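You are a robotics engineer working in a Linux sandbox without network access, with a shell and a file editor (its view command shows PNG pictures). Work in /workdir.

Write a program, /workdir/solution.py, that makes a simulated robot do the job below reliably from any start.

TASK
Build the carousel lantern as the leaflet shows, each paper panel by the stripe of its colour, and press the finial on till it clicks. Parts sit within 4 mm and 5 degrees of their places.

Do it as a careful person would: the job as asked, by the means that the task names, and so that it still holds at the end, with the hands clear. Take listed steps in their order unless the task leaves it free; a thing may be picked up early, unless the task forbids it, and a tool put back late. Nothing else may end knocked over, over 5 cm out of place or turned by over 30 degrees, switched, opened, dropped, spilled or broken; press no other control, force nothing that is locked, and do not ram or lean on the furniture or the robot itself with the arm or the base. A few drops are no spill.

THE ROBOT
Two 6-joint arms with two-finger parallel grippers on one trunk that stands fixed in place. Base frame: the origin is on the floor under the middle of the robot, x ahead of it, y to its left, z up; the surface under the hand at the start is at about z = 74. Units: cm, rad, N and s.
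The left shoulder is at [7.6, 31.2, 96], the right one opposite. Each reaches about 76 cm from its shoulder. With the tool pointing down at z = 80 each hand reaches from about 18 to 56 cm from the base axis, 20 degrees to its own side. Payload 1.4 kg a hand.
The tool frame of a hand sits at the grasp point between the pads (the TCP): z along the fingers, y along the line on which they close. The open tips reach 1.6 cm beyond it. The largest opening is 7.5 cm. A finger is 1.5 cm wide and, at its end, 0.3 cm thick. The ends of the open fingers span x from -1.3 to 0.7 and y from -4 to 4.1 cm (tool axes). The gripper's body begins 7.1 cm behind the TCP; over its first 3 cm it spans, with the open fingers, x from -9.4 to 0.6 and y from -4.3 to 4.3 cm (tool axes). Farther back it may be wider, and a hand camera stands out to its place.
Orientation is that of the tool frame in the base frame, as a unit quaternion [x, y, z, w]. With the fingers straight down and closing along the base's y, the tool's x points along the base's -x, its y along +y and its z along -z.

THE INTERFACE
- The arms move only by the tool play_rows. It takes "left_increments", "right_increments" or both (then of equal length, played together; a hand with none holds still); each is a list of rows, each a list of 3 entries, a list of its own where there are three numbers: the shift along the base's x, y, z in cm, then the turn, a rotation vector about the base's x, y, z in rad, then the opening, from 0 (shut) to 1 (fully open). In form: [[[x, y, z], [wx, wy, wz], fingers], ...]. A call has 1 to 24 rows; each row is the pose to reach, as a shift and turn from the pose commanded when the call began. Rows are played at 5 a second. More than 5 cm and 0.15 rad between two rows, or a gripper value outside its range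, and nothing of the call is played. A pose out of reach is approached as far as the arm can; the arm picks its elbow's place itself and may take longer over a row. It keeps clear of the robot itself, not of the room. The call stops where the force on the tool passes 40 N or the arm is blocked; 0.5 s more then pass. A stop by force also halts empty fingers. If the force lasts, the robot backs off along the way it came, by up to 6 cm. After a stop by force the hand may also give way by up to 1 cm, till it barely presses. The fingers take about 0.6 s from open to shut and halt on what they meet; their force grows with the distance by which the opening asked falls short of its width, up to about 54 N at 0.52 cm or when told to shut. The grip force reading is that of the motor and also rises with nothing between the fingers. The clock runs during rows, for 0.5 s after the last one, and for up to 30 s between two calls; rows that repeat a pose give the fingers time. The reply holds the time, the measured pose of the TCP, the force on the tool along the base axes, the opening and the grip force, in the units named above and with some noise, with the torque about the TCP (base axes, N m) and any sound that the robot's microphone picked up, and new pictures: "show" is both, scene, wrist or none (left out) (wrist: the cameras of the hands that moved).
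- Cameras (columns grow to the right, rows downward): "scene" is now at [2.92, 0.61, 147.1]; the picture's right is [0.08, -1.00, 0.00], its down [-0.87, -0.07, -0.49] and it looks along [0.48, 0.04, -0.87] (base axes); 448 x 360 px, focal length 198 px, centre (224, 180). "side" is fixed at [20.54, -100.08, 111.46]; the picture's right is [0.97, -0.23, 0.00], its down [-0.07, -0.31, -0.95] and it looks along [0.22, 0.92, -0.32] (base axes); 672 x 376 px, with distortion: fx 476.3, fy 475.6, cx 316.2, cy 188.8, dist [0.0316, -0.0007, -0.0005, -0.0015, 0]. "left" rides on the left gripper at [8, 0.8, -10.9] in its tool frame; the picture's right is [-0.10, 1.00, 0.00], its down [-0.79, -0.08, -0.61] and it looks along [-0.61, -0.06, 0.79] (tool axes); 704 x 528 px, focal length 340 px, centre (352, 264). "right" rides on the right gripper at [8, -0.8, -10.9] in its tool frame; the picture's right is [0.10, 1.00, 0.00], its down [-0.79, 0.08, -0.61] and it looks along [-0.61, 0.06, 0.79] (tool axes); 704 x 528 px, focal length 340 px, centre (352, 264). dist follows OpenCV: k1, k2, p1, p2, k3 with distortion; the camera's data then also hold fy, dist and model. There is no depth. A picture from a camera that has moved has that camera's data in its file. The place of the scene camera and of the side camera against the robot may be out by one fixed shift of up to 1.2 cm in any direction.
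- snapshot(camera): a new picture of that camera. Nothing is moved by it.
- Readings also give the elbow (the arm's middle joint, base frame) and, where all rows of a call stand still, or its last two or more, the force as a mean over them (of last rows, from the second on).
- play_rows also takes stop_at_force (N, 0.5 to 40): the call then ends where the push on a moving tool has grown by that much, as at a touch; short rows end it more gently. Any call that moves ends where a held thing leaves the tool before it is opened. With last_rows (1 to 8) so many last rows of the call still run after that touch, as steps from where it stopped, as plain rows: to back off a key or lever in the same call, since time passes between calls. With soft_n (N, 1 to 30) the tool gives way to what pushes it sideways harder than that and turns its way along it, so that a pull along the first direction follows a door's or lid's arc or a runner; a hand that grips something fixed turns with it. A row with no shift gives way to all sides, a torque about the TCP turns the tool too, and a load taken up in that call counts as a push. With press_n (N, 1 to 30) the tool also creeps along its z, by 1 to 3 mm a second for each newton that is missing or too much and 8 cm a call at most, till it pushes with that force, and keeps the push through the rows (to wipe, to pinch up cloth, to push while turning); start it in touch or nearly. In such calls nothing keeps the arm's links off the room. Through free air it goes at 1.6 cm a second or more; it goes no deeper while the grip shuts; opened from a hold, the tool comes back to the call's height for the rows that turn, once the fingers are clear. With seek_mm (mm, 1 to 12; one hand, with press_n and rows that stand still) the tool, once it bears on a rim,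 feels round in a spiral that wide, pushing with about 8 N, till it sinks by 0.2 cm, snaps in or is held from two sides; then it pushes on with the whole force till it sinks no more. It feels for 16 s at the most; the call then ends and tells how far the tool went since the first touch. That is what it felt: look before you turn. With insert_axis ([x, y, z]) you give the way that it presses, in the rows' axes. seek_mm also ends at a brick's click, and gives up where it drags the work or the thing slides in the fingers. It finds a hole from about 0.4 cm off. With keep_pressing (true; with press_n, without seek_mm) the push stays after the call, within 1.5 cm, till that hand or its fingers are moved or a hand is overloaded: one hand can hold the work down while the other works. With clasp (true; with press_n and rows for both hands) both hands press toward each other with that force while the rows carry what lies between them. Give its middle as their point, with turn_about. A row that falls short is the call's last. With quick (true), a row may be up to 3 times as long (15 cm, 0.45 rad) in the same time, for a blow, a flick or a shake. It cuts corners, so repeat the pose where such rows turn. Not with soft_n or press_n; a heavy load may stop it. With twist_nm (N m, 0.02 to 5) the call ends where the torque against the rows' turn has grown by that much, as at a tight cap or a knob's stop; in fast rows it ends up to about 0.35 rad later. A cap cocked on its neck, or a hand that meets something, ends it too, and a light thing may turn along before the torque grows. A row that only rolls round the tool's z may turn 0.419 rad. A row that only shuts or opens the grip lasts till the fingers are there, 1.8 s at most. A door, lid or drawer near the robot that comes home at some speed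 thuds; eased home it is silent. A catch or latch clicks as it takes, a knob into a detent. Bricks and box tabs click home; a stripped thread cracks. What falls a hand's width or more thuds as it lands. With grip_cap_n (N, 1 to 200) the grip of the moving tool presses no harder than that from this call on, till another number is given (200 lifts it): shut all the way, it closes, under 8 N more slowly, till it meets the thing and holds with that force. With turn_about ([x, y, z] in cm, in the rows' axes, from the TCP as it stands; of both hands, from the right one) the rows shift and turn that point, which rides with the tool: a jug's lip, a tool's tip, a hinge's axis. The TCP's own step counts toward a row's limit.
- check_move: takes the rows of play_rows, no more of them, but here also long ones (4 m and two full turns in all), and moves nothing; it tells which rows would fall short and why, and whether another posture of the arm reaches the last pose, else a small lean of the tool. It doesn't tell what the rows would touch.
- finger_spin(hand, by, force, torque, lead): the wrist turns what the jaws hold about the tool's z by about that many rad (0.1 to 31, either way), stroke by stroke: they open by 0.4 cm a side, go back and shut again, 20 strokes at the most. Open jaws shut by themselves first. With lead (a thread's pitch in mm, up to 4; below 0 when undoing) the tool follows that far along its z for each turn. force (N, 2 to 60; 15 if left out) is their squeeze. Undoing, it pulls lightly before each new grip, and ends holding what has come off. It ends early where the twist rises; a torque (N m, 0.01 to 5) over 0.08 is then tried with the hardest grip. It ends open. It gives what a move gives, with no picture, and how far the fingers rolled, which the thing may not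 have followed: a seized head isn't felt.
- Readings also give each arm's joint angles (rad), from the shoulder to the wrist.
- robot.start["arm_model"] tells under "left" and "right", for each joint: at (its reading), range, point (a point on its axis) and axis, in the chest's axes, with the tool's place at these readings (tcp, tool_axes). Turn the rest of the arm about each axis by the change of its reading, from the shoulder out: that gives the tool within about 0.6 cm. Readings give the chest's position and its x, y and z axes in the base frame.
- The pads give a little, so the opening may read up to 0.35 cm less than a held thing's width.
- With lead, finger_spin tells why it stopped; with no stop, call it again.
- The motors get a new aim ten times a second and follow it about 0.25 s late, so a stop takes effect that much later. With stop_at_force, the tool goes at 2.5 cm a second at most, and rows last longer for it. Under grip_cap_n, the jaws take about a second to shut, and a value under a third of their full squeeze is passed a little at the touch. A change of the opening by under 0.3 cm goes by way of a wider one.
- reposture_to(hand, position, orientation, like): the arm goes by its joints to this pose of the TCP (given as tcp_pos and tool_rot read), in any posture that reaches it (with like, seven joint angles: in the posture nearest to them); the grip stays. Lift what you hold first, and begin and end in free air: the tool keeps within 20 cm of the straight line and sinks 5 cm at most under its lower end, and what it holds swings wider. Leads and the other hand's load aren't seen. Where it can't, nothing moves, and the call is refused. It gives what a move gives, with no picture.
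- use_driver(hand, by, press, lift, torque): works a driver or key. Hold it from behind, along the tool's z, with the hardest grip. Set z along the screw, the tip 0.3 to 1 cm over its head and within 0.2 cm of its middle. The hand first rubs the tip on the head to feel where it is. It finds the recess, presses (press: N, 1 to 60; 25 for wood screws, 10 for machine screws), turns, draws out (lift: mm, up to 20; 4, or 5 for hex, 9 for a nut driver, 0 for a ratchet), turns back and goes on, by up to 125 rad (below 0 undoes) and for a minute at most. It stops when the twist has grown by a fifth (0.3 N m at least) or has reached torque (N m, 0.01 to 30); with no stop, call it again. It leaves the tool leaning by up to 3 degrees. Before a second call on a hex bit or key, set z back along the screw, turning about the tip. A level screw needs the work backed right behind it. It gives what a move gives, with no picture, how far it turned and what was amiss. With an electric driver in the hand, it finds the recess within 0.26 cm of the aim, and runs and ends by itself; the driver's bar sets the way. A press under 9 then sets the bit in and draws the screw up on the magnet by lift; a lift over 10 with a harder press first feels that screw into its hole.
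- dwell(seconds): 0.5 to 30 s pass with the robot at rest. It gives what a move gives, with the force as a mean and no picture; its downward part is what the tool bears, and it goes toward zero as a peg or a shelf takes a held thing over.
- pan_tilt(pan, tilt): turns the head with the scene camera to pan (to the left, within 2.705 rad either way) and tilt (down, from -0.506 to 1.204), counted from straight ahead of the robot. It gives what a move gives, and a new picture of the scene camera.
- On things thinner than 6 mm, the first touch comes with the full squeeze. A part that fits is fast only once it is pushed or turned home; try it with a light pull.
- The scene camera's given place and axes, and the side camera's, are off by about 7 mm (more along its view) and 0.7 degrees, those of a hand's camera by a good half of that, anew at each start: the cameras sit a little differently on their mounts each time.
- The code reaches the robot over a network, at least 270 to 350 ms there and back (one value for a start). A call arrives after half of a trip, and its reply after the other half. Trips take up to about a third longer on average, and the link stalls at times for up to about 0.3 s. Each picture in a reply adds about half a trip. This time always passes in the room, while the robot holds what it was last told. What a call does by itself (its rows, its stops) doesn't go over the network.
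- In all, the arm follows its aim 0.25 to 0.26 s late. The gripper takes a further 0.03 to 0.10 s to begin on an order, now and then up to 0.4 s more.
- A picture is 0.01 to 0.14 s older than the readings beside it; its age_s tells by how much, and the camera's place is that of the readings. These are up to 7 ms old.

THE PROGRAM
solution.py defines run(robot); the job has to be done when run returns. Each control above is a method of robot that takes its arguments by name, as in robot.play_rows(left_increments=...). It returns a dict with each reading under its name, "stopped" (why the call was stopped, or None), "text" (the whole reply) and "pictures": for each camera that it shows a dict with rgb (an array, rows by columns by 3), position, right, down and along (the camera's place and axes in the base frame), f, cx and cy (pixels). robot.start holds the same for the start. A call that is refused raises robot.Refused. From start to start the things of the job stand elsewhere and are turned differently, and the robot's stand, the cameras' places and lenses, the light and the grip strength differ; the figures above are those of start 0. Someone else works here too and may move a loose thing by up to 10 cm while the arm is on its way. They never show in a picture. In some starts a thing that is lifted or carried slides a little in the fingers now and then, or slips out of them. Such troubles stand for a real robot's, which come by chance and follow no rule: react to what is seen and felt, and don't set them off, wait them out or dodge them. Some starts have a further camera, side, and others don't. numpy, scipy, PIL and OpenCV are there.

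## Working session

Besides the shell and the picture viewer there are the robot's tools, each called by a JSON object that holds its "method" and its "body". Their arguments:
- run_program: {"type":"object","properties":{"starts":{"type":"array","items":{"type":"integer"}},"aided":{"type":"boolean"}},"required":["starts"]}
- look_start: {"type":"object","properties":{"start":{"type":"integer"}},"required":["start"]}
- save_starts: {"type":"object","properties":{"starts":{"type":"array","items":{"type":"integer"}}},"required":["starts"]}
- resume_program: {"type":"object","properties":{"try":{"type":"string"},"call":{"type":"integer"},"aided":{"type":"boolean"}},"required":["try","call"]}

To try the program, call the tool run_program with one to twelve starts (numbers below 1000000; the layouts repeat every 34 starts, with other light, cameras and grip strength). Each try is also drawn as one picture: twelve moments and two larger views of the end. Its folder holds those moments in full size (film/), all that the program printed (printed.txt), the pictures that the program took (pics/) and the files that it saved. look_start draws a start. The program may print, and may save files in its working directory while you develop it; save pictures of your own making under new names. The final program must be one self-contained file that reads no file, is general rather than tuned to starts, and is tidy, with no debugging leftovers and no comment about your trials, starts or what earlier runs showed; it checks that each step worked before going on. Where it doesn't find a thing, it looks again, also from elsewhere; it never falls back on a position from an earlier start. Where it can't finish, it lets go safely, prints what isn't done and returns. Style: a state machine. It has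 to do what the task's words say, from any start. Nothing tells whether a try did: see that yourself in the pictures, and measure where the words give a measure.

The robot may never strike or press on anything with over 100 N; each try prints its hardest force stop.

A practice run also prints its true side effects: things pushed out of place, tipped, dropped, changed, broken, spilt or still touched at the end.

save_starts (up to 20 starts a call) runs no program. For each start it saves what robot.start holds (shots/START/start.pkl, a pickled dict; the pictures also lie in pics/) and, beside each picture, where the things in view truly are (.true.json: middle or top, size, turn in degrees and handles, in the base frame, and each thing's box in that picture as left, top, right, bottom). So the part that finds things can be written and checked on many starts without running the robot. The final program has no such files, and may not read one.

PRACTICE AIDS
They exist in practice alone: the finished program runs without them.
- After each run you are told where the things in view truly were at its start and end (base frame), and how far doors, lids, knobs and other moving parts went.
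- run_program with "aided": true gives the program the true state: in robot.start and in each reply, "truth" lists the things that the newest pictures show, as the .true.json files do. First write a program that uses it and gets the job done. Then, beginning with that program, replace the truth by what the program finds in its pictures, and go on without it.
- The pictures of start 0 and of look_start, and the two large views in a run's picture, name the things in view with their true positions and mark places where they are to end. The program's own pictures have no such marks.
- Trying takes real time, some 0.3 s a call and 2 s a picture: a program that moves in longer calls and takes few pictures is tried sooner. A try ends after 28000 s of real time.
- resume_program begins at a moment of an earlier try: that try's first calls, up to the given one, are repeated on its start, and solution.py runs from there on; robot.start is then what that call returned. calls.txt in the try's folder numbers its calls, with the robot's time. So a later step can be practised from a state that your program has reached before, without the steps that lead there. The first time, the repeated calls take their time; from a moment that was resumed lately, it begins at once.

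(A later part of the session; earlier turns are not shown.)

```bash
cd /workdir; cat src/shapes.py src/world.py
```

```text
# ---------------------------------------------------------------- what the things look like

# Hue and its half width (degrees), then the ranges of saturation and of brightness.
TONES = {
    "any": (0, 360, 0.0, 1.0, 0.0, 1.0),
    "lacquer": (3, 16, 0.33, 1.0, 0.10, 0.70),
    "red": (358, 13, 0.45, 1.0, 0.52, 1.0),
    "green": (132, 28, 0.33, 1.0, 0.20, 1.0),
    "blue": (222, 18, 0.42, 1.0, 0.25, 1.0),
    "yellow": (49, 9, 0.58, 1.0, 0.55, 1.0),
    "gold": (45, 11, 0.62, 1.0, 0.18, 1.0),
    "brass": (45, 9, 0.53, 1.0, 0.4, 1.0),
    "sheen": (4, 18, 0.08, 1.0, 0.10, 0.95),
    "bamboo": (41, 14, 0.16, 0.72, 0.25, 1.0),
    "white": (0, 360, 0.0, 0.14, 0.88, 1.0),
    "paper": (0, 360, 0.0, 0.16, 0.58, 1.0),
    "slate": (150, 72, 0.0, 0.33, 0.15, 0.62),
}
TONE_NAMES = list(TONES)
TONE_TABLE = np.array(list(TONES.values()), np.float32)
EDGE_STEP, FINE_STEP = 0.22, 0.14


class Shape:
    """Solids that block and hide, edges to measure, and coloured spots to search by."""

    def __init__(self):
        self.turn = np.eye(3)
        self.solids, self.lines, self.rounds, self.spots = [], [], [], []

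    def quarters(self):
        """What is added in the loop over this is repeated on all four sides."""
        for k in range(4):
            self.turn = rot_z(k * QUARTER).round()
            yield k
        self.turn = np.eye(3)

    def box(self, low, high, is_round=False):
        low, high = np.array(low, float), np.array(high, float)
        self.solids.append([*self.turn @ (low + high) / 2, *abs(self.turn @ (high - low)) / 2, is_round])

    def drum(self, radius, bottom, top, at=(0, 0)):
        self.box((at[0] - radius, at[1] - radius, bottom), (at[0] + radius, at[1] + radius, top), True)

    def edge(self, points, tangents, inward, tone):
        columns = [np.broadcast_to(v, points.shape) @ self.turn.T for v in (points, tangents, inward)]
        marks = np.tile([TONE_NAMES.index(tone), len(self.lines)], (len(points), 1))
        self.lines.append(np.hstack(columns + [marks]))

    def line(self, a, b, inward, tone):
        a, b = np.array(a, float), np.array(b, float)
        count = max(1, min(40, int((np.linalg.norm(b - a) - 0.2) / EDGE_STEP)))
        shares = (np.arange(count)[:, None] + 1.0) / (count + 1.0)
        self.edge(a + shares * (b - a), (b - a) / (count + 1.0), np.array(inward, float), tone)

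    def ring(self, radius, z, tone, at=(0, 0), inward=1.0, rise=0.0):
        count = max(10, min(72, int(2 * math.pi * radius / EDGE_STEP)))
        turns = np.arange(count) * 2 * math.pi / count
        out = np.stack([np.cos(turns), np.sin(turns), 0 * turns], 1)
        self.edge(radius * out + [*at, z], np.cross(UP, out) * 2 * math.pi * radius / count,
                  rise * UP - inward * out, tone)

    def outline(self, corners, tone, inward=1.0):
        corners = np.array(corners, float)
        for a, b in zip(corners, np.roll(corners, -1, 0)):
            self.line(a, b, inward * unit(corners.mean(0) - (a + b) / 2), tone)

    def square(self, x0, x1, y0, y1, z, tone, inward=1.0):
        self.outline([(x0, y0, z), (x1, y0, z), (x1, y1, z), (x0, y1, z)], tone, inward)

    def block(self, low, high, tone):
        self.box(low, high)
        ends = np.array([low, high], float)
        for axis in range(3):
            for i, j in itertools.product((0, 1), repeat=2):
                a = ends[np.roll([0, i, j], axis), [0, 1, 2]]
                b = ends[np.roll([1, i, j], axis), [0, 1, 2]]
                self.line(a, b, np.sign(ends.mean(0) - (a + b) / 2), tone)

    def turned(self, profile, tone, at=(0, 0)):
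        """A round piece, by the (radius, z) corners of its profile from below."""
        self.rounds.append((np.array(profile, float), TONE_NAMES.index(tone), np.array([*at, 0.0])))
        for (r0, z0), (r1, z1) in zip(profile, profile[1:]):
            if z1 > z0:
                self.drum(min(r0, r1), z0, z1, at)

    def patch(self, xs, ys, zs, tone, weight=1.0):
        points = np.array(list(itertools.product(xs, ys, zs)), float) @ self.turn.T
        self.spots += [[*p, TONE_NAMES.index(tone), weight] for p in points]

    def halo(self, radius, z, tone, weight=1.0, count=10):
        for turn in np.arange(count) * 2 * math.pi / count:
            self.patch([radius * math.cos(turn)], [radius * math.sin(turn)], [z], tone, weight)

    def done(self):
        self.solids = np.array(self.solids, float)
        self.spots = np.array(self.spots, float).reshape(-1, 5)
        self.lines = np.vstack(self.lines) if self.lines else np.zeros((0, 11))
        return self

    def edges(self, eye):
        """Rows of point, tangent, inward, tone and edge number, with the round pieces' outlines."""
        rows = [self.lines]
        number = self.lines[-1, 10] if len(self.lines) else 0
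        for profile, tone, at in self.rounds:
            for side in (-1, 1):
                number += 1
                for part in silhouette(profile, eye - at, side):
                    rows.append(np.hstack([part[:, :3] + at, part[:, 3:], np.tile([tone, number], (len(part), 1))]))
        return np.vstack(rows)


def silhouette(profile, eye, side):
    """The lines and arcs where one side of a round piece turns away from the eye: point, tangent, inward."""
    bearing, apart = math.atan2(eye[1], eye[0]), max(math.hypot(eye[0], eye[1]), 1e-6)
    rise = np.diff(profile, axis=0)
    cosines = (profile[:-1, 0] + rise[:, 0] * (eye[2] - profile[:-1, 1]) / np.maximum(rise[:, 1], 1e-9)) / apart
    limits = np.arccos(np.clip(cosines, -1.0, 1.0))
    normals = rise[:, ::-1] * [1.0, -1.0] / np.linalg.norm(rise, axis=1)[:, None]
    for k, (radius, z) in enumerate(profile[:-1]):
        if abs(cosines[k]) < 0.95:
            out = rot_z(bearing + side * limits[k])[:, 0]
            count = max(1, int(np.linalg.norm(rise[k]) / FINE_STEP))
            step = (rise[k, 0] * out + rise[k, 1] * UP) / count
            points = radius * out + z * UP + (np.arange(count)[:, None] + 0.5) * step
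            yield np.hstack([points, np.tile([*step, *-out], (count, 1))])
        count = int(abs(limits[k] - limits[k - 1]) * radius / FINE_STEP + 0.5)
        if k > 0 and count and normals[k] @ rise[k - 1] > 0:
            step = (limits[k] - limits[k - 1]) / count
            turns = bearing + side * (limits[k - 1] + (np.arange(count) + 0.5) * step)
            out = np.stack([np.cos(turns), np.sin(turns), 0 * turns], 1)
            normal = normals[k] + normals[k - 1]
            yield np.hstack([radius * out + z * UP, np.cross(UP, out) * radius * step,
                             -normal[0] * out - normal[1] * UP])


STRIPES = ("green", "blue", "red", "yellow")      # round the base, from its +x side to the left
RACK_ORDER = ("green", "red", "blue", "yellow")
RACK_SLOTS = (-8.7, -2.9, 2.9, 8.7)
BASE_TOP = 76.8
BOARD_TOP = 74.8
BASE_HALF, BOARD_HALF, TABLE_HALF = (9.6, 9.6), (12.5, 16.5), (40.0, 60.0)
SOCKET = 7.0
WELL = 3.6
WELL_DEPTH = 0.6
POST_HEIGHT = 13.0
TENON = 2.0
SPINDLE_HEIGHT = 9.1
PANEL_HALF, PANEL_HEIGHT = 6.55, 12.8
FRAME_THICKNESS = 0.8
BAR_Y, PANEL_Y = -4.0, 8.5
SPINDLE_AT, PEG_AT, PEG_HEIGHT = (8.7, -11.5), (4.5, 10.5), 5.8


def base_shape():
    s = Shape()
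    s.box((-9.6, -9.6, -2.8), (9.6, 9.6, 0))
    s.box((-10, -10, -2.8), (10, 10, -2.3))
    for k in s.quarters():
        s.line((9.59, -9.59, 0), (9.59, 9.59, 0), (-1, 0, 0), "lacquer")
        s.square(SOCKET - 0.63, SOCKET + 0.63, SOCKET - 0.63, SOCKET + 0.63, 0, "lacquer", -1)
        s.square(7.7, 9.1, -4.5, 4.5, 0.05, STRIPES[k])
        s.patch([8.4], np.linspace(-3.9, 3.9, 7), [0], STRIPES[k], 1.5)
        s.patch([8.6], [-8.6, -6, 6], [0], "lacquer", 0.7)
        s.patch([6.3], [-4, 0, 4], [0], "lacquer", 0.7)
        s.patch([11.3], [-8, -4, 0, 4, 8], [-2.8], "lacquer", -0.5)
    for y in (-WELL, WELL):
        s.ring(1.9, 0, "lacquer", (0, y), -1)
    s.ring(0.43, 0, "lacquer", (0, 0), -1)
    return s.done()


def board_shape():
    s = Shape()
    s.block((-12.5, -16.5, -0.8), (12.5, 16.5, 0), "bamboo")
    for y in (-16.5, 16.0):
        s.block((-12.5, y, 0), (12.5, y + 0.5, 0.32), "bamboo")
    return s


def rack_shape():
    s = board_shape()
    s.block((SPINDLE_AT[0] - 1.2, SPINDLE_AT[1] - 1.2, 0), (SPINDLE_AT[0] + 1.2, SPINDLE_AT[1] + 1.2, TENON), "bamboo")
    s.patch(np.linspace(-11, 11, 6), [-15, -11, -8], [0], "bamboo", 0.5)
    s.patch([-11.5], [-3, 2, 7, 12, 15], [0], "bamboo", 0.5)
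    s.patch([-14], np.linspace(-15, 15, 7), [-0.8], "bamboo", -0.5)
    s.patch(np.linspace(-11, 11, 6), [-18], [-0.8], "bamboo", -0.5)
    for x, y, side in itertools.product(RACK_SLOTS, (PANEL_Y - 4.5, PANEL_Y + 4.5), (-0.56, 0.56)):
        s.block((x + side - 0.25, y - 0.8, 0), (x + side + 0.25, y + 0.8, 2.5), "bamboo")
    return s.done()


def bar_shape():
    s = Shape()
    s.block((-10.7, -1.6, 0), (10.7, 1.6, TENON), "bamboo")
    return s.done()


def tray_shape():
    s = board_shape()
    for y in (-11.5, -1.5):
        s.block((-9, y - 0.5, 0), (9, y + 0.5, 0.9), "bamboo")
    s.turned([(0.3, 0), (0.3, PEG_HEIGHT), (0, PEG_HEIGHT)], "bamboo", PEG_AT)
    s.patch(np.linspace(-11, 11, 6), np.linspace(-15, 15, 7), [0], "bamboo", 0.5)
    s.patch([-14, 14], np.linspace(-15, 15, 7), [-0.8], "bamboo", -0.7)
    s.patch(np.linspace(-11, 11, 6), [-18, 18], [-0.8], "bamboo", -0.7)
    return s.done()


def post_shape():
    """Grooved on its +x and -y faces; the origin is on the shoulder above the tenon."""
    s = Shape()
    s.block((-0.9, -0.9, 0), (0.9, 0.9, POST_HEIGHT), "bamboo")
    for side in (-1, 1):
        s.line((0.9, 0.25 * side, 0), (0.9, 0.25 * side, POST_HEIGHT), (0, side, 0), "bamboo")
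        s.line((0.25 * side, -0.9, 0), (0.25 * side, -0.9, POST_HEIGHT), (side, 0, 0), "bamboo")
    s.block((-0.6, -0.6, -TENON), (0.6, 0.6, 0), "bamboo")
    s.turned([(0.35, POST_HEIGHT), (0.35, POST_HEIGHT + 0.85), (0.13, POST_HEIGHT + 1.3)], "bamboo")
    s.patch([0], [0], np.linspace(1, 12, 8), "bamboo")
    return s.done()


def panel_shape(colour):
    """It faces along x; the origin is in the middle of its lower edge."""
    s = Shape()
    s.block((-0.17, -PANEL_HALF, 0), (0.17, PANEL_HALF, PANEL_HEIGHT), "bamboo")
    for x in (-0.17, 0.17):
        s.outline([(x, -5.76, 0.82), (x, 5.76, 0.82), (x, 5.76, 12.0), (x, -5.76, 12.0)], colour)
    s.patch([0], [-5.1, -3.9, 3.9, 5.1], [1.4, 2.6, 10.2, 11.4], colour)
    return s.done()


def spindle_shape():
    s = Shape()
    s.turned([(0, -TENON), (0.18, -TENON), (0.4, 0.3 - TENON), (0.4, 0), (0.8, 0), (0.8, 2.95), (0.3, 3.55), (0.3, 8.87),
              (0.17, SPINDLE_HEIGHT), (0, SPINDLE_HEIGHT)], "bamboo")
    s.patch([0], [0], np.linspace(0.5, 8.5, 8), "bamboo")
    return s.done()


def light_shape():
    s = Shape()
    s.turned([(0, 0.08), (1.78, 0.08), (1.78, 1.77)], "any")
    s.ring(1.8, 1.77, "white")
    s.halo(0.5, 1.77, "white", count=4)
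    s.halo(1.2, 1.77, "white", count=8)
    s.halo(3.2, 1.0, "white", -1.0, 12)
    return s.done()


def carousel_shape():
    """The origin is where it bears on the spindle, level with the ring's upper rim."""
    s = Shape()
    s.drum(4.45, -0.5, -0.2)
    s.ring(4.7, 0, "red", rise=-1.0)
    s.ring(4.5, 0, "red", inward=-1.0)
    s.turned([(0, -0.6), (4.7, -0.6), (4.7, 0)], "red")
    s.solids.pop()
    s.turned([(0.7, 0), (0.7, 1.95), (0.47, 2.2), (0, 2.2)], "bamboo")
    for turn in np.arange(14) * math.pi / 7:
        s.drum(0.3, -3.55, -0.6, 4.35 * rot_z(turn)[:2, 0])
    s.halo(4.6, -0.1, "red", 0.6, 16)
    s.halo(3.4, -0.2, "brass", 1.0, 13)
    s.halo(2.0, -0.2, "brass", 1.0, 7)
    s.halo(6.2, -0.2, "red", -0.3, 12)
    s.halo(6.2, -0.2, "brass", -0.8, 12)
    return s.done()


def frame_shape():
    """The origin is in the middle of its underside."""
    s, top = Shape(), FRAME_THICKNESS
    for _ in s.quarters():
        s.box((5.9, -8.4, 0), (8.4, 8.4, top))
        s.box((0, -0.9, 0), (5.9, 0.9, top))
        for z, rise in ((0, 1), (top, -1)):
            s.line((8.4, -8.4, z), (8.4, 8.4, z), (-1, 0, rise), "sheen")
            s.square(0.9, 5.9, 0.9, 5.9, z, "sheen", -1)
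            s.ring(0.43, z, "sheen", (SOCKET, SOCKET), -1)
        s.patch([7.2], [-7.8, -5, -2.5, 0, 2.5, 5], [top], "sheen")
        s.patch([2.2, 4.2], [0], [top], "sheen")
        s.patch([2.6, 4.2], [2.6, 4.2], [top], "sheen", -0.7)
        s.patch([10], [-7, -2.5, 2.5, 7], [0.4], "sheen", -0.7)
    s.turned([(0.39, top), (0.39, top + 0.85), (0.29, top + 1.0), (0, top + 1.0)], "bamboo")
    return s.done()


def finial_shape():
    s = Shape()
    s.turned([(0, 0), (1.0, 0), (1.0, 1.1), (1.36, 1.6), (1.4, 2.05), (1.34, 2.45), (0.19, 4.0), (0, 4.0)], "gold")
    s.halo(0.7, 2.2, "gold", count=6)
    s.patch([0], [0], [0.6, 1.4, 3.2], "gold")
    s.halo(3.0, 1.6, "gold", -0.7, 12)
    return s.done()


def table_shape():
    """The table, by the middle of its top, with the wall and the shelf at its left end."""
    s = Shape()
    s.box((-40, -60, -10), (40, 60, 0))
    s.box((-33, 60.5, -10), (60, 70, 80))
    s.box((2, 46, 21), (60, 61, 70))
    for side in (-1, 1):
        s.line((40 * side, -54, 0), (40 * side, 54, 0), (-side, 0, 0), "slate")
        s.line((-34, 60 * side, 0), (34, 60 * side, 0), (0, -side, 0), "slate")
        for inset, weight in ((2.0, 1.0), (-2.0, -1.0)):
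            s.patch([side * (40 - inset)], np.linspace(-54, 54, 15), [0], "slate", weight)
            s.patch(np.linspace(-34, 34, 15), [side * (60 - inset)], [0], "slate", weight)
    return s.done()


def leaflet_shape():
    """The sheet on its stand, by the middle of its lower edge; its z runs up the sheet."""
    s = Shape()
    s.box((0, -21, 0), (1, 21, 31))
    s.outline([(0, -21, 0), (0, 21, 0), (0, 21, 31), (0, -21, 31)], "paper")
    for inset, weight in ((1.0, 1.0), (-1.5, -1.0)):
        s.patch([0], np.linspace(-19, 19, 12), [inset, 31 - inset], "paper", weight)
        s.patch([0], [inset - 21, 21 - inset], np.linspace(2, 29, 9), "paper", weight)
    return s.done()


def trunk_shape():
    """The robot's trunk, and the level in front of it that the hands stay above."""
    s = Shape()
    s.box((17, -110, 60), (110, 110, TABLE_Z - 0.2))
    s.box((-10, -47, 79.2), (16.9, 47, 87.4))
    s.box((-3, -3, 86), (3, 3, 135))
    for y in (-30, 30):
        s.drum(4.5, 86, 100, (6, y))
    return s.done()


# ---------------------------------------------------------------- the estimate of where everything is

STATE_SIZE = 200


class Body:
    """A thing with an uncertain pose, which rides with its parent."""

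    def __init__(self, world, name, shape=None):
        self.world, self.name, self.shape = world, name, shape
        self.parent, self.local = None, None
        self.is_snug = False      # it sits so firmly in its parent that the two are measured as one
        self.slots = world.reserve(self, 6)

    def pose(self):
        return self.local if self.parent is None else self.parent.pose() @ self.local

    def jacobian(self):
        J = np.zeros((6, STATE_SIZE)) if self.parent is None else self.parent.jacobian()
        J[:, self.slots] += adjoint(self.pose())
        return J

    def correct(self, step):
        if self.local is not None:
            self.local = self.local @ screw(step[self.slots])

    def is_known(self):
        return self.local is not None and (not isinstance(self.parent, Body) or self.parent.is_known())

    def rides_on(self, node):
        return self is node or self.parent is node or (isinstance(self.parent, Body) and self.parent.rides_on(node))

    def family(self):
        """The body and all that rides on it, each with its pose in the body's frame."""
        riders = [n for n in self.world.nodes if isinstance(n, Body) and n.parent is self and n.local is not None]
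        return [(self, HERE)] + [(b, rider.local @ T) for rider in riders for b, T in rider.family()]

    def spread(self, sigma, about=None):
        """The covariance, in the body's axes, of shifts and turns along the axes of a pose, or its own."""
        A = np.eye(6) if about is None else adjoint(inv(self.pose()) @ about)
        return (A * np.square(sigma)) @ A.T


class World:
    """One Kalman filter over the errors of both arms, their cameras and all things."""

    def __init__(self):
        self.covariance = np.zeros((STATE_SIZE, STATE_SIZE))
        self.nodes, self.arms, self.used = [], [], 0

    def reserve(self, node, size):
        self.nodes.append(node)
        self.used += size
        return slice(self.used - size, self.used)

    def things(self):
        return [n for n in self.nodes if isinstance(n, Body) and n.shape is not None and n.is_known()]

    def put(self, body, local, sigma, parent=None, about=None):
        body.parent, body.local, body.is_snug = parent, local, False
        self.covariance[body.slots, :] = 0.0
        self.covariance[:, body.slots] = 0.0
        self.loosen(body, sigma, about)

    def loosen(self, body, sigma, about=None):
        self.covariance[body.slots, body.slots] += body.spread(sigma, about)

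    def attach(self, body, parent):
        """From now on the body rides with this parent; where it is stays as known."""
        F = np.eye(STATE_SIZE)
        F[body.slots] = self.sensitivity(parent, body)
        body.local = body.pose() if parent is None else inv(parent.pose()) @ body.pose()
        body.parent, body.is_snug = parent, False
        self.covariance = F @ self.covariance @ F.T

    @staticmethod
    def sensitivity(seen_from, body):
        J = body.jacobian() if seen_from is None else body.jacobian() - seen_from.jacobian()
        return adjoint(inv(body.pose())) @ J

    def doubt(self, seen_from, body):
        """The covariance of a body's pose against another node, in the body's axes."""
        H = self.sensitivity(seen_from, body)
        return H @ self.covariance @ H.T + np.diag([1e-6] * 3 + [1e-9] * 3)

    def measure(self, seen_from, body, seen, information, pull):
        """Takes in that the body was seen near the pose `seen`, with this information about it."""
        total = np.zeros(STATE_SIZE)
        for _ in range(3):
            H = self.sensitivity(seen_from, body)
            here = body.pose() if seen_from is None else inv(seen_from.pose()) @ body.pose()
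            PH = self.covariance @ H.T
            gain = PH @ np.linalg.inv(np.eye(6) + information @ H @ PH)
            step = gain @ (pull + information @ (unscrew(inv(here) @ seen) + H @ total)) - total
            for node in self.nodes:
                node.correct(step)
            total += step
        self.covariance -= gain @ information @ PH.T
        self.covariance = (self.covariance + self.covariance.T) / 2


class Solids:
    """The boxes and drums of some bodies, ready for tests of distance and of sight."""

    def __init__(self, placed):
        rows = [np.zeros((0, 16))]
        for shape, T in placed:
            back = inv(T)
            turn = np.tile(back[:3, :3].ravel(), (len(shape.solids), 1))
            rows.append(np.hstack([turn, back[:3, 3] - shape.solids[:, :3], shape.solids[:, 3:]]))
        rows = np.vstack(rows)
        self.turn, self.offset = rows[:, :9].reshape(-1, 3, 3), rows[:, 9:12, None]
        self.half, self.is_round = rows[:, 12:15, None], rows[:, 15] > 0

    def gap(self, balls):
        """The least room between these solids and some balls (x, y, z, radius)."""
        if len(self.half) == 0 or len(balls) == 0:
            return 99.0
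        p = np.abs(self.turn @ balls[:, :3].T + self.offset)
        p[self.is_round, 0] = np.hypot(p[self.is_round, 0], p[self.is_round, 1])
        p[self.is_round, 1] = 0.0
        p -= self.half
        outside = np.sqrt(np.square(np.maximum(p, 0.0)).sum(1))
        return float((outside + np.minimum(p.max(1), 0.0) - balls[:, 3]).min())

    def hide(self, points, eye, grow):
        p = self.turn @ points.T + self.offset
        d = self.turn @ (eye - points).T + 1e-9
        half = np.maximum(self.half + grow, 1e-3)
        near, far = (-half * np.sign(d) - p) / d, (half * np.sign(d) - p) / d
        p, d = p[self.is_round, :2], d[self.is_round, :2]
        a, b = (d * d).sum(1), (p * d).sum(1)
        root = b * b - a * ((p * p).sum(1) - half[self.is_round, 0] ** 2)
        root = np.sign(root) * np.sqrt(np.abs(root))
        near[self.is_round, 0], far[self.is_round, 0] = (-b - root) / a, (root - b) / a
        near, far = near.max(1), far.min(1)
        return ((near < far) & (far > 0.0) & (near < 1.0)).any(0)


def balls_hide(balls, points, eye, grow):
    rays = points - eye
    length = np.linalg.norm(rays, axis=1)
    centres = balls[:, :3] - eye
    along = np.clip(centres @ (rays / length[:, None]).T, 0.0, None)
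    reach = np.minimum(along, length)
    apart = np.square(centres).sum(1)[:, None] - 2 * along * reach + reach * reach
    return (apart < np.square(balls[:, 3:] + grow)).any(0)
```

```bash
cd /workdir; cat src/arm.py src/plan.py
```

```text
# ---------------------------------------------------------------- one arm

OPEN = 7.5
BACKLASH = np.array([3.6, 1.4, 0.4, 0.4, 1.9, 1.0]) * 1e-3
FRICTION = np.array([7.0, 21.0, 16.0, 14.0, 10.0, 9.0]) * 1e-3      # how far a joint trails its aim
DROOP = np.array([0.0, -3.0, -2.5, 0.0, 0.0, 0.0]) * 1e-3            # the aim at which a joint is unstrained
PULSE = np.array([15.0, 31.0, 22.0, 21.0, 16.0, 12.0]) * 1e-3       # the least pulse of the aim that moves a joint
PULSE_GAIN = np.array([0.35, 0.58, 0.5, 0.47, 0.36, 0.25])          # the share of the rest that the joint follows
SCATTER = np.array([1.8, 2.5, 2.7, 1.5, 1.1, 0.8]) * 1e-3           # how far it is off after a pulse
STIFFNESS = np.array([80.0, 80.0, 80.0, 10.0, 10.0, 10.0]) * 100    # N cm / rad
FEELERS = [1, 3, 4]
SAG = np.array([0.9, 1.1, 4.5, 13.0]) * 1e-3
SLACK = 2e-3
BENDING = np.array([3.0, 2.5, 2.0, 3.0, 5.0, 2.0]) * 1e-3


def finger_balls():
    """Balls that fill a finger whose pad is the plane y = 0."""
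    rows = []
    for z, radius in ((1.38, 0.22), (0.95, 0.22), (0.5, 0.25), (0.0, 0.25), (-0.5, 0.28), (-1.1, 0.35),
                      (-1.8, 0.5), (-2.7, 0.7), (-3.8, 0.95), (-5.0, 1.1), (-6.1, 1.15)):
        far = np.interp(z, (-5.1, -4.1, -1.8, 0.0, 1.6), (-9.5, -6.3, -3.2, -1.5, -0.6)) + radius
        count = int((0.7 - radius - far) / (1.5 * radius)) + 2
        rows += [(x, radius, z, radius) for x in np.linspace(far, 0.7 - radius, count)]
    return np.array(rows)


FINGER_BALLS = finger_balls()
PALM_BALLS = np.array([(x, y, -8.4, 1.5) for x in (-0.9, -3.2, -5.6, -7.9) for y in (-3.2, -1.1, 1.1, 3.2)]
                      + [(-0.1, y, -6.8, 0.85) for y in np.linspace(-3.6, 3.6, 9)]
                      + [(x, y, -7.1, 0.9) for x in (-1.6, -3.1, -4.6, -6.1, -7.6) for y in (-1.3, 0, 1.3)]
                      + [(-4.4, 0, -11.5, 3.2), (-4.4, 0, -14.5, 3.1), (-4.4, 0, -17.5, 3.1)]
                      + [(x, 0, -13.2 + 0.1 * x, 0.9) for x in (0.0, 1.7, 3.4, 5.1)])


def gravity_torques(hand, q):
    _, p, axes = chain(hand, q)
    centres = np.array([(p[1] + p[2]) / 2, (p[2] + p[3]) / 2, (p[3] + p[4]) / 2, p[4] - 5.3 * axes[5]])
    weights = np.array([1.5, 1.0, 0.45, 1.2]) * 0.0981
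    levers = [weights[j - 1:] @ (centres[j - 1:] - p[j]) for j in range(1, 5)]
    return np.array([lever[0] * axis[1] - lever[1] * axis[0] for lever, axis in zip(levers, axes[1:])])


def moved_balls(T, balls):
    return np.column_stack([apply(T, balls[:, :3]), balls[:, 3]])


class Arm:
    """What an arm's readings mean, and how to aim it so that it truly arrives."""

    def __init__(self, rig, hand):
        self.rig, self.world, self.hand = rig, rig.world, hand
        self.world.arms.append(self)
        self.mount = Body(self.world, hand + " mount")
        self.world.put(self.mount, pose(shoulder(hand)), [1.5, 1.5, 1.0, 0.007, 0.007, 0.0])
        self.slots = self.world.reserve(self, 22)
        self.errors = np.concatenate([np.zeros(6), SAG, BACKLASH, np.zeros(6)])
        sigma = np.concatenate([[0.025, 0.025, 0.025, 0.05, 0.04, 0.05], 0.4 * SAG + 4e-4,
                                0.25 * BACKLASH + 2e-4, [SLACK] * 6])
        self.world.covariance[self.slots, self.slots] = np.diag(sigma ** 2)
        self.camera = Body(self.world, hand + " camera")
        self.world.put(self.camera, camera_mount(hand), [0.25, 0.25, 0.6, 0.008, 0.008, 0.008], self)
        self.read = self.joints_in(rig.robot.start)
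        self.aim = self.read.copy()
        self.play, self.lean = np.zeros(6), np.zeros(6)
        self.trail, self.pulse = np.array([DROOP + FRICTION, DROOP - FRICTION]), np.array([PULSE, PULSE])
        self.grip, self.opening, self.held = OPEN, OPEN, None
        self.refresh()
        self.world.measure(None, self, self.tool, np.diag([1.5, 1.5, 1.5, 0, 0, 0]), np.zeros(6))

    # ---- as a node of the world

    def basis(self, q, play):
        G = np.zeros((6, 22))
        G[:, :6] = G[:, 16:] = np.eye(6)
        G[1:5, 6:10] = np.diag(gravity_torques(self.hand, q))
        G[:, 10:16] = -np.diag(play)
        return G

    def refresh(self):
        G = self.basis(self.read, self.play)
        self.joints = self.read + G @ self.errors
        self.offset = self.mount.local @ pose(-shoulder(self.hand))
        self.tool, points, axes = self.chain(self.joints)
        self.twists = np.vstack([np.cross(points, axes).T, axes.T]) @ G

    def chain(self, q):
        T, points, axes = chain(self.hand, q)
        return self.offset @ T, apply(self.offset, points), axes @ self.offset[:3, :3].T

    def tool_at(self, q):
        return self.offset @ forward(self.hand, q)

    def joints_for(self, tool):
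        return inverse(self.hand, inv(self.offset) @ tool)

    def margin(self, q):
        """How much room the joints have in this true posture; negative when it is out of reach."""
        return -1.0 if q is None else joint_margin(q - self.joints + self.read)

    def pose(self):
        return self.tool

    def jacobian(self):
        J = self.mount.jacobian()
        J[:, self.slots] = self.twists
        return J

    def correct(self, step):
        self.errors += step[self.slots]
        self.refresh()

    def hand_balls(self, opening):
        fingers = [(FINGER_BALLS + [0, opening / 2, 0, 0]) * [1, side, 1, 1] for side in (-1, 1)]
        return np.vstack(fingers + [PALM_BALLS, [8.3, 0.8 * SIDE[self.hand], -12.2, 2.0]])

    def balls(self, q=None, local=None):
        """Balls that fill the arm, and those given in the tool's frame, with these joints."""
        T, p, axes = self.chain(self.joints if q is None else q)
        links = [(*(p[1] + share * (p[2] - p[1])), 4.5) for share in (0.5, 0.75, 1.0)]
        links += [(*(p[3] + share * (p[2] + 5.0 * UP - p[3])), 4.2) for share in (0.0, 0.2, 0.4, 0.6, 0.8, 1.0)]
        links.append((*(p[4] + 7.0 * axes[4] + 0.3 * (p[3] - p[4])), 4.6))
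        return np.vstack([moved_balls(T, self.hand_balls(self.opening) if local is None else local), links])

    # ---- readings

    def joints_in(self, reply):
        """The joints as read, from all that a reply tells of them."""
        q = joints_from_reading(self.hand, reply[self.hand + "_joint angles"])
        T = forward(self.hand, q)
        turn = Rotation.from_quat(reply[self.hand + "_tool_rot"]).as_matrix()
        miss = np.concatenate([reply[self.hand + "_tcp_pos"] - T[:3, 3], rotvec(turn @ T[:3, :3].T)])
        trust = np.repeat([1 / 0.015, 1 / 0.0014], 3)
        J = jacobian(self.hand, q) * trust[:, None]
        return q + np.linalg.solve(J.T @ J + np.eye(6) / 0.0012 ** 2, J.T @ (miss * trust))

    def note(self, read, play=None):
        """Takes in a new reading; what the model cannot explain fades as the arm moves on."""
        change = read - self.read
        self.play = np.clip(self.play + change / BACKLASH, -1, 1) if play is None else play
        keep = math.exp(-np.abs(change).max() / 0.3)
        slack = slice(self.slots.stop - 6, self.slots.stop)
        P = self.world.covariance
        P[slack] *= keep
        P[:, slack] *= keep
        P[slack, slack] += np.diag((1 - keep ** 2) * SLACK ** 2 + np.minimum(0.15 * np.abs(change), 5e-4) ** 2)
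        self.errors[16:] *= keep
        self.read = read
        self.refresh()

    def calm(self):
        """The aim that leaves all joints at rest where they are."""
        return self.read + self.trail.mean(0)

    # ---- moving

    def send(self, aims, **options):
        """Plays rows that aim at these joints; false if the arm was stopped or fell short."""
        for k in range(0, len(aims), 24):
            start = forward(self.hand, self.aim)
            poses = [forward(self.hand, q) for q in aims[k:k + 24]]
            rows = [[(T[:3, 3] - start[:3, 3]).tolist(), rotvec(T[:3, :3] @ start[:3, :3].T).tolist(),
                     self.grip / OPEN] for T in poses]
            self.reply = self.rig.call("play_rows", **{self.hand + "_increments": rows}, **options)
            self.aim = aims[k:k + 24][-1].copy()
            if self.reply["stopped"] or "out of reach" in self.reply["text"]:
                self.note(self.joints_in(self.reply))
                self.aim, self.lean = self.read.copy(), np.zeros(6)
                if not self.reply["stopped"]:
                    self.aim_anew()
                return False
        return True

    def aim_anew(self):
        """After a move that fell short the robot's aim is not known: this sets it to where the arm is."""
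        T = forward(self.hand, self.aim)
        with contextlib.suppress(self.rig.robot.Refused):
            self.rig.call("reposture_to", hand=self.hand, position=T[:3, 3].tolist(),
                          orientation=Rotation.from_matrix(T[:3, :3]).as_quat().tolist(),
                          like=list(self.reply[self.hand + "_joint angles"]))

    def in_steps(self, aims):
        """The same aims, with rows put in between where one would be too long."""
        rows, last = [], self.aim
        for q in np.clip(aims, JOINT_LOW + 0.003, JOINT_HIGH - 0.003):
            A, B = forward(self.hand, last), forward(self.hand, q)
            count = int(max(distance(A, B) / 4.8, angle(A, B) / 0.144)) + 1
            rows += [last + (q - last) * (k + 1) / count for k in range(count)]
            last = q
        return rows

    def follow(self, path, rest=1, free=True):
        """Takes the true joints along a path, a row for each point, leading each joint by its friction."""
        aims, last, play = [], self.joints, self.play.copy()
        edge, stretch = last.copy(), np.zeros(6)
        for q in path:
            going = np.abs(q - edge) > 0.0015
            lean = np.where(going, np.sign(q - edge), self.lean)
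            stretch = np.where(lean == self.lean, stretch, 0.0) + np.abs(q - last)
            edge = np.where(going, q, edge)
            play, self.lean, last = np.where(going, lean, play), lean, q
            aims.append(q - self.basis(q, play) @ self.errors + ((1 + np.outer([1, -1], lean)) * self.trail).mean(0))
        before = self.read
        if not self.send(self.in_steps(aims + [aims[-1]] * rest)):
            return False
        read = self.joints_in(self.reply)
        self.note(read, np.where(stretch > 0.012, play, np.clip(self.play + (read - before) / BACKLASH, -1, 1)))
        if free:
            which = (self.lean < 0).astype(int), np.arange(6)
            news = np.clip(self.aim - self.read - self.trail[which], -0.5 * FRICTION, 0.5 * FRICTION)
            self.trail[which] += 0.2 * (stretch > 0.03) * news
        else:
            self.strained()
        return True

    def strained(self):
        """A push bends the arm in ways that its readings do not show."""
        slack = slice(self.slots.stop - 6, self.slots.stop)
        self.world.covariance[slack, slack] += np.diag(np.square(BENDING))

    def line(self, goals, step):
        """The joints along straight ways of the tool through these poses, or None if they leave the arm's reach."""
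        path = []
        for start, goal in zip([self.tool] + goals, goals):
            count = int(max(distance(start, goal) / step, angle(start, goal) / (0.04 * step))) + 1
            path += [self.joints_for(between(start, goal, (k + 1) / count)) for k in range(count)]
        return path if min(map(self.margin, path)) > min(0.0, self.margin(self.joints) - 0.01) else None

    def glide(self, goals, step, free=True):
        path = self.line(goals, step)
        return path is not None and self.follow(path, free=free)

    def nudge(self, change):
        """Knocks some joints on by small steps, with one short pulse of their aims, and leaves all calm."""
        way = np.sign(change) * (np.abs(change) > 3e-4)
        wanted = np.abs(way) * (change + BACKLASH * (way - self.play))
        which = (way < 0).astype(int), np.arange(6)
        calm, before = self.calm(), self.read
        self.lean = np.zeros(6)
        if not self.send(self.in_steps([calm, calm + way * self.pulse[which] + wanted / PULSE_GAIN, calm + wanted])):
            return False
        self.note(self.joints_in(self.reply))
        log('    nudge', wanted * 1e3, (self.read - before) * 1e3, self.pulse[which] * 1e3)  #D
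        short = way * (wanted - self.read + before) / PULSE_GAIN
        self.pulse[which] = np.clip(self.pulse[which] + 0.3 * short, 0.6 * PULSE, 1.6 * PULSE)
        return True

    def levers(self, point):
        """How a frame that rides on the tool shifts and turns with each joint."""
        J = jacobian(self.hand, self.joints)
        J[:3] -= hat(self.tool[:3, :3] @ point[:3, 3]) @ J[3:]
        return J

    def fall(self, point):
        """The shift of such a frame when the shoulder alone lowers it by 1 cm."""
        J = self.levers(point)
        return -J[:3, 1] / J[2, 1]

    def miss(self, point, goal, tolerance, height=0.0):
        """How far such a frame is from its goal, and what each joint does about it, in tolerances.

        With a height, it is to be so far up the arc on which the shoulder would lower it to the goal.
        """
        here, skew = self.tool @ point, np.eye(6)
        error = np.concatenate([goal[:3, 3] - here[:3, 3], rotvec(goal[:3, :3] @ here[:3, :3].T)])
        if height:
            error[:3] -= height * self.fall(point)
            skew[:2, 2] = self.fall(point)[:2]
        weigh = np.kron(np.eye(2), goal[:3, :3].T) @ skew / np.asarray(tolerance, float)[:, None]
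        return weigh @ error, weigh @ self.levers(point)

    def is_at(self, *target):
        return np.abs(self.miss(*target)[0]).max() <= 1.0

    def settle(self, *target, tries=5):
        """Nudges the joints that help most until the frame is within the tolerance (in the goal's axes)."""
        for _ in range(tries):
            if self.is_at(*target):
                break
            error, J = self.miss(*target)
            options = []
            for used in list(itertools.product((0.0, 1.0), repeat=6))[1:]:
                A = J * used
                change = np.linalg.solve(A.T @ A + np.eye(6) / 0.03 ** 2, A.T @ error)
                change *= min(1.0, 0.03 / max(np.abs(change).max(), 1e-9))
                risk = np.square(A).sum(0) @ (SCATTER ** 2 + np.square(0.25 * change))
                options.append((np.square(error - A @ change).sum() + risk, change))
            left, change = cheapest(options)
            if left > 0.85 * error @ error or not self.nudge(change):
                break
        return self.is_at(*target)

    def feel(self, point, shifts, step=0.2):
        """Takes such a frame through small shifts with only the shoulder and the soft wrist, ready for a touch."""
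        J, path, last = self.levers(point)[:3, FEELERS], [], np.zeros(3)
        for shift in shifts:
            for s in np.linspace(last, shift, int(np.linalg.norm(shift - last) / step) + 2)[1:]:
                path.append(self.joints + np.eye(6)[:, FEELERS] @ np.linalg.solve(J, s))
            last = shift
        self.lean = np.zeros(6)
        return self.follow(path, free=False)

    def press(self, point, force):
        """Pushes such a frame down with about this force."""
        push = -force * self.levers(point)[2] / STIFFNESS
        if self.send(self.in_steps([self.calm() + push + FRICTION * np.sign(push) * [0, 1, 1, 0, 0, 0]] * 3)):
            self.note(self.joints_in(self.reply))
        self.strained()

    def relax(self):
        """Takes the strain off the joints, so that the hand will not jump when it lets go."""
        self.lean = np.zeros(6)
        if self.send(self.in_steps([self.calm()])):
            self.note(self.joints_in(self.reply))

    def fingers(self, width, force=None):
        """Opens or shuts the grip to this width, with the arm at rest."""
        self.grip = min(width, OPEN)
        options = {} if force is None else {"grip_cap_n": force}
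        if self.send([self.aim] * (4 if width == 0.0 else 2), **options):
            self.note(self.joints_in(self.reply))


class Rig:
    """The robot with its two arms and its cameras."""

    def __init__(self, robot):
        self.robot, self.world = robot, World()
        self.arms = [Arm(self, hand) for hand in HANDS]
        self.head = Body(self.world, "scene camera")
        self.has_clicked = False

    def listen(self, reply):
        sounds = [line for line in reply["text"].splitlines() if line.startswith("heard")]
        self.has_clicked |= any("snap" in sound or "click" in sound for sound in sounds)
        return reply

    def call(self, name, **arguments):
        reply = self.listen(getattr(self.robot, name)(**arguments))
        for arm in self.arms:
            arm.opening = float(reply[arm.hand + "_opening"])
            if arm.hand + "_increments" not in arguments:
                read = arm.joints_in(reply)
                if distance(forward(arm.hand, read), forward(arm.hand, arm.read)) > 0.06:
                    arm.note(read)
        return reply

    def other(self, arm):
        return self.arms[1 - self.arms.index(arm)]

    def look(self, arm):
        data = self.listen(self.robot.snapshot(camera=arm.hand))["pictures"][arm.hand]
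        read = inverse(arm.hand, camera_pose(data) @ inv(camera_mount(arm.hand)))
        if read is not None and np.abs(read - arm.read).max() < 0.05:
            arm.note(read)
        rail = [(0.3, y, z) for y in np.linspace(-3, 3, 13) for z in (-7.6, -8.2, -8.8)]
        return Picture(self.world, arm.camera, data, apply(arm.tool, rail))

    def look_from_above(self):
        data = self.robot.snapshot(camera="scene")["pictures"]["scene"]
        self.world.put(self.head, camera_pose(data), [0.5, 0.5, 0.8, 0.012, 0.012, 0.012])
        slab = [(x, y, 86.0) for x in range(6, 15, 2) for y in range(-16, 17, 4)]
        return Picture(self.world, self.head, data, np.array(slab))


# ---------------------------------------------------------------- keeping clear of things

SAFE = 1.3
BACK_OFF = 4.0


def backed_off(tool, by=BACK_OFF):
    return tool @ pose((0, 0, -by))


def shape_balls(shape):
    """Balls that roughly fill a shape's solids."""
    rows = []
    for *centre, hx, hy, hz, is_round in shape.solids:
        half = np.array([hx, hy, hz])
        radius = max(half.min(), 0.2)
        spans = np.maximum(half - radius, 0.0)
        steps = [np.linspace(-s, s, int(math.ceil(2 * s / max(1.4 * radius, 1.2) - 0.01)) + 1) for s in spans]
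        points = np.array(list(itertools.product(*steps)))
        if is_round:
            points[:, :2] *= np.minimum(1.0, spans[0] / (np.hypot(*points[:, :2].T) + 1e-9))[:, None]
        rows.append(np.column_stack([points + centre, np.full(len(points), radius)]))
    return np.vstack(rows)


def balls_gap(a, b):
    return float((cdist(a[:, :3], b[:, :3]) - a[:, 3:] - b[:, 3]).min(initial=99.0))


class Room:
    """The room that one arm has, with a given opening of its grip and what it carries."""

    def __init__(self, arm, opening=None, load=None, ignore=(), partner=None):
        self.arm = arm
        things = [b for b in arm.world.things() if not any(b.rides_on(node) for node in (arm, *ignore))]
        self.solids = Solids([(b.shape, b.pose()) for b in things])
        self.local = arm.hand_balls(arm.opening if opening is None else opening)
        self.local[:, 3] += np.clip(-0.07 * self.local[:, 2], 0.0, 0.5)
        if load is not None:
            self.local = np.vstack([self.local, moved_balls(load[1], shape_balls(load[0]))])
        self.partner = arm.rig.other(arm).balls() if partner is None else partner

    @classmethod
    def now(cls, arm, **options):
        return cls(arm, load=None if arm.held is None else (arm.held.shape, arm.held.local), **options)

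    def gap(self, q):
        if self.arm.margin(q) < 0.01:
            return -9.0
        balls = self.arm.balls(q, self.local)
        return min(self.solids.gap(balls), balls_gap(balls, self.partner) - 1.2)

    def gap_at(self, *tools):
        return min(self.gap(self.arm.joints_for(T)) for T in tools)

    def way_out(self, tool):
        """A pose straight behind this one where the hand has room, or as much as it gets."""
        best, best_gap = backed_off(tool), -8.0
        for by in np.arange(BACK_OFF, 13.0):
            gap = self.gap_at(backed_off(tool, by))
            if gap > best_gap + 0.15:
                best, best_gap = backed_off(tool, by), gap
            if gap > SAFE + 0.2 or gap < best_gap - 0.3:
                break
        return best

    @staticmethod
    def span(a, b):
        """At most how far anything on the arm travels between two postures."""
        return float(np.linalg.norm((b - a) * [55, 55, 50, 36, 30, 16]))

    def is_free(self, a, b, ends):
        length, done = self.span(a, b), 0.0
        while done < length:
            q = a + (b - a) * done / length
            need = min([SAFE] + [gap - 0.2 + 0.04 * self.span(q, end) for end, gap in ends])
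            gap = self.gap(q)
            if gap < need:
                return False
            done += max(1.0, gap - 0.5)
        return True

    def route(self, start, goal):
        """Postures to go by in straight joint moves (two random trees that meet), or None."""
        ends = [(q, min(self.gap(q), SAFE)) for q in (start, goal)]
        if self.is_free(start, goal, ends):
            return [start, goal]
        trees = [[[start]], [[goal]]]
        for attempt in range(500):
            grown, waiting = trees[attempt % 2], trees[1 - attempt % 2]
            if attempt < 6:
                branch = grown[0]
                T = self.arm.tool_at(branch[0])
                q = self.arm.joints_for(shifted(T, (5 * UP, -6 * T[:3, 2], 10 * UP)[attempt // 2]))
            else:
                branch = grown[RANDOM.integers(len(grown))]
                q = branch[-1] + RANDOM.normal(size=6) * [0.2, 0.2, 0.25, 0.3, 0.25, 0.4] * RANDOM.uniform(0.2, 1.3)
            if self.gap(q) > min(SAFE, ends[attempt % 2][1]) and self.is_free(branch[-1], q, ends):
                grown.append(branch + [q])
                for far in sorted(waiting, key=lambda b: self.span(b[-1], q))[:3]:
                    if self.is_free(q, far[-1], ends):
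                        way = grown[-1] + far[::-1]
                        return self.shortened(way[::-1] if attempt % 2 else way, ends)
        return None

    def shortened(self, way, ends):
        for _ in range(3):
            k = 1
            while k < len(way) - 1:
                nearer = (way[k - 1] + 2 * way[k] + way[k + 1]) / 4
                if self.is_free(way[k - 1], way[k + 1], ends):
                    del way[k]
                    continue
                if self.is_free(way[k - 1], nearer, ends) and self.is_free(nearer, way[k + 1], ends):
                    way[k] = nearer
                k += 1
        return way

    def paced(self, way):
        """A point for each row along a route: slower near things, at corners and at the ends."""
        path = []
        for a, b in zip(way, way[1:]):
            A, B = self.arm.tool_at(a), self.arm.tool_at(b)
            length = max(distance(A, B), 0.6 * self.span(a, b), 32 * angle(A, B), 1e-3)
            done = 0.0
            while done < length:
                room = self.gap(a + (b - a) * done / length)
                done += min(4.3, 1.2 + 1.2 * max(room, 0.0), 1.5 + done, 0.8 + 0.55 * (length - done))
                path.append(a + (b - a) * min(done / length, 1.0))
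        return path


def viewpoint(hand, target, reach, azimuth, slant, offside):
    """The tool pose whose camera sees the target from this far, this much off the fingers' direction."""
    ray = np.array([math.sin(slant) * math.cos(azimuth), math.sin(slant) * math.sin(azimuth), -math.cos(slant)])
    R = down(azimuth, slant - offside)
    return pose(target - reach * ray - R @ camera_mount(hand)[:3, 3], R)


def strain(arm, q, least=0.055):
    """A cost for postures near the joints' ends or with the arm stretched out."""
    margin = arm.margin(q)
    return math.inf if margin < least else 6.0 * max(0.0, 0.3 - margin) ** 2 / 0.09


def share_in_sight(arm, q, points, solids, partner):
    """The share of these points that the arm's camera would see from this posture."""
    camera = arm.tool_at(q) @ arm.camera.local
    seen, eye = apply(inv(camera), points), camera[:3, 3]
    balls = np.vstack([arm.balls(q), partner])
    balls = balls[np.linalg.norm(balls[:, :3] - eye, axis=1) > balls[:, 3] + 2.5]
    framed = (np.abs(seen[:, :2]) < seen[:, 2:] * [0.95, 0.7]).all(1)
    return float(np.mean(framed & ~balls_hide(balls, points, eye, 0.4) & ~solids.hide(points, eye, 0.0)))


def best_view(arm, points, reach, wish, through=(), partner=None, lowest=TABLE_Z):
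    """A free posture from which the camera sees these points; `wish` prices its azimuth and slant."""
    room = Room.now(arm, partner=partner)
    solids = Solids([(b.shape, b.pose()) for b in arm.world.things() if b not in through])
    options = []
    for azimuth, slant in itertools.product(np.arange(-180, 180, 15) * DEGREE, np.arange(12, 85, 9) * DEGREE):
        price = wish(azimuth, slant)
        for scale, offside in itertools.product((0.85, 1.0, 1.2, 1.45, 1.8), (8, 22, 36)) if price < 12 else ():
            q = arm.joints_for(viewpoint(arm.hand, points.mean(0), scale * reach, azimuth, slant, offside * DEGREE))
            cost = price + strain(arm, q) + 3 * abs(math.log(scale))
            if cost < math.inf:
                options.append((cost + 0.01 * room.span(q, arm.joints), q))
    best, best_cost = None, math.inf
    for cost, q in sorted(options, key=lambda option: option[0]):
        if cost >= best_cost:
            break
        if arm.tool_at(q)[2, 3] > lowest and room.gap(q) > SAFE + 0.4:
            cost += 8 * (1 - share_in_sight(arm, q, points, solids, room.partner))
            if cost < best_cost:
                best, best_cost = q, cost
    return best


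def liking(azimuth=None, slant=45 * DEGREE, weight=1.0):
    """A wish for views from about this direction."""
    def price(a, s):
        off = 0.0 if azimuth is None else wrap(a - azimuth)
        return weight * (np.square(off / 0.5) + np.square((s - slant) / 0.3))
    return price
```

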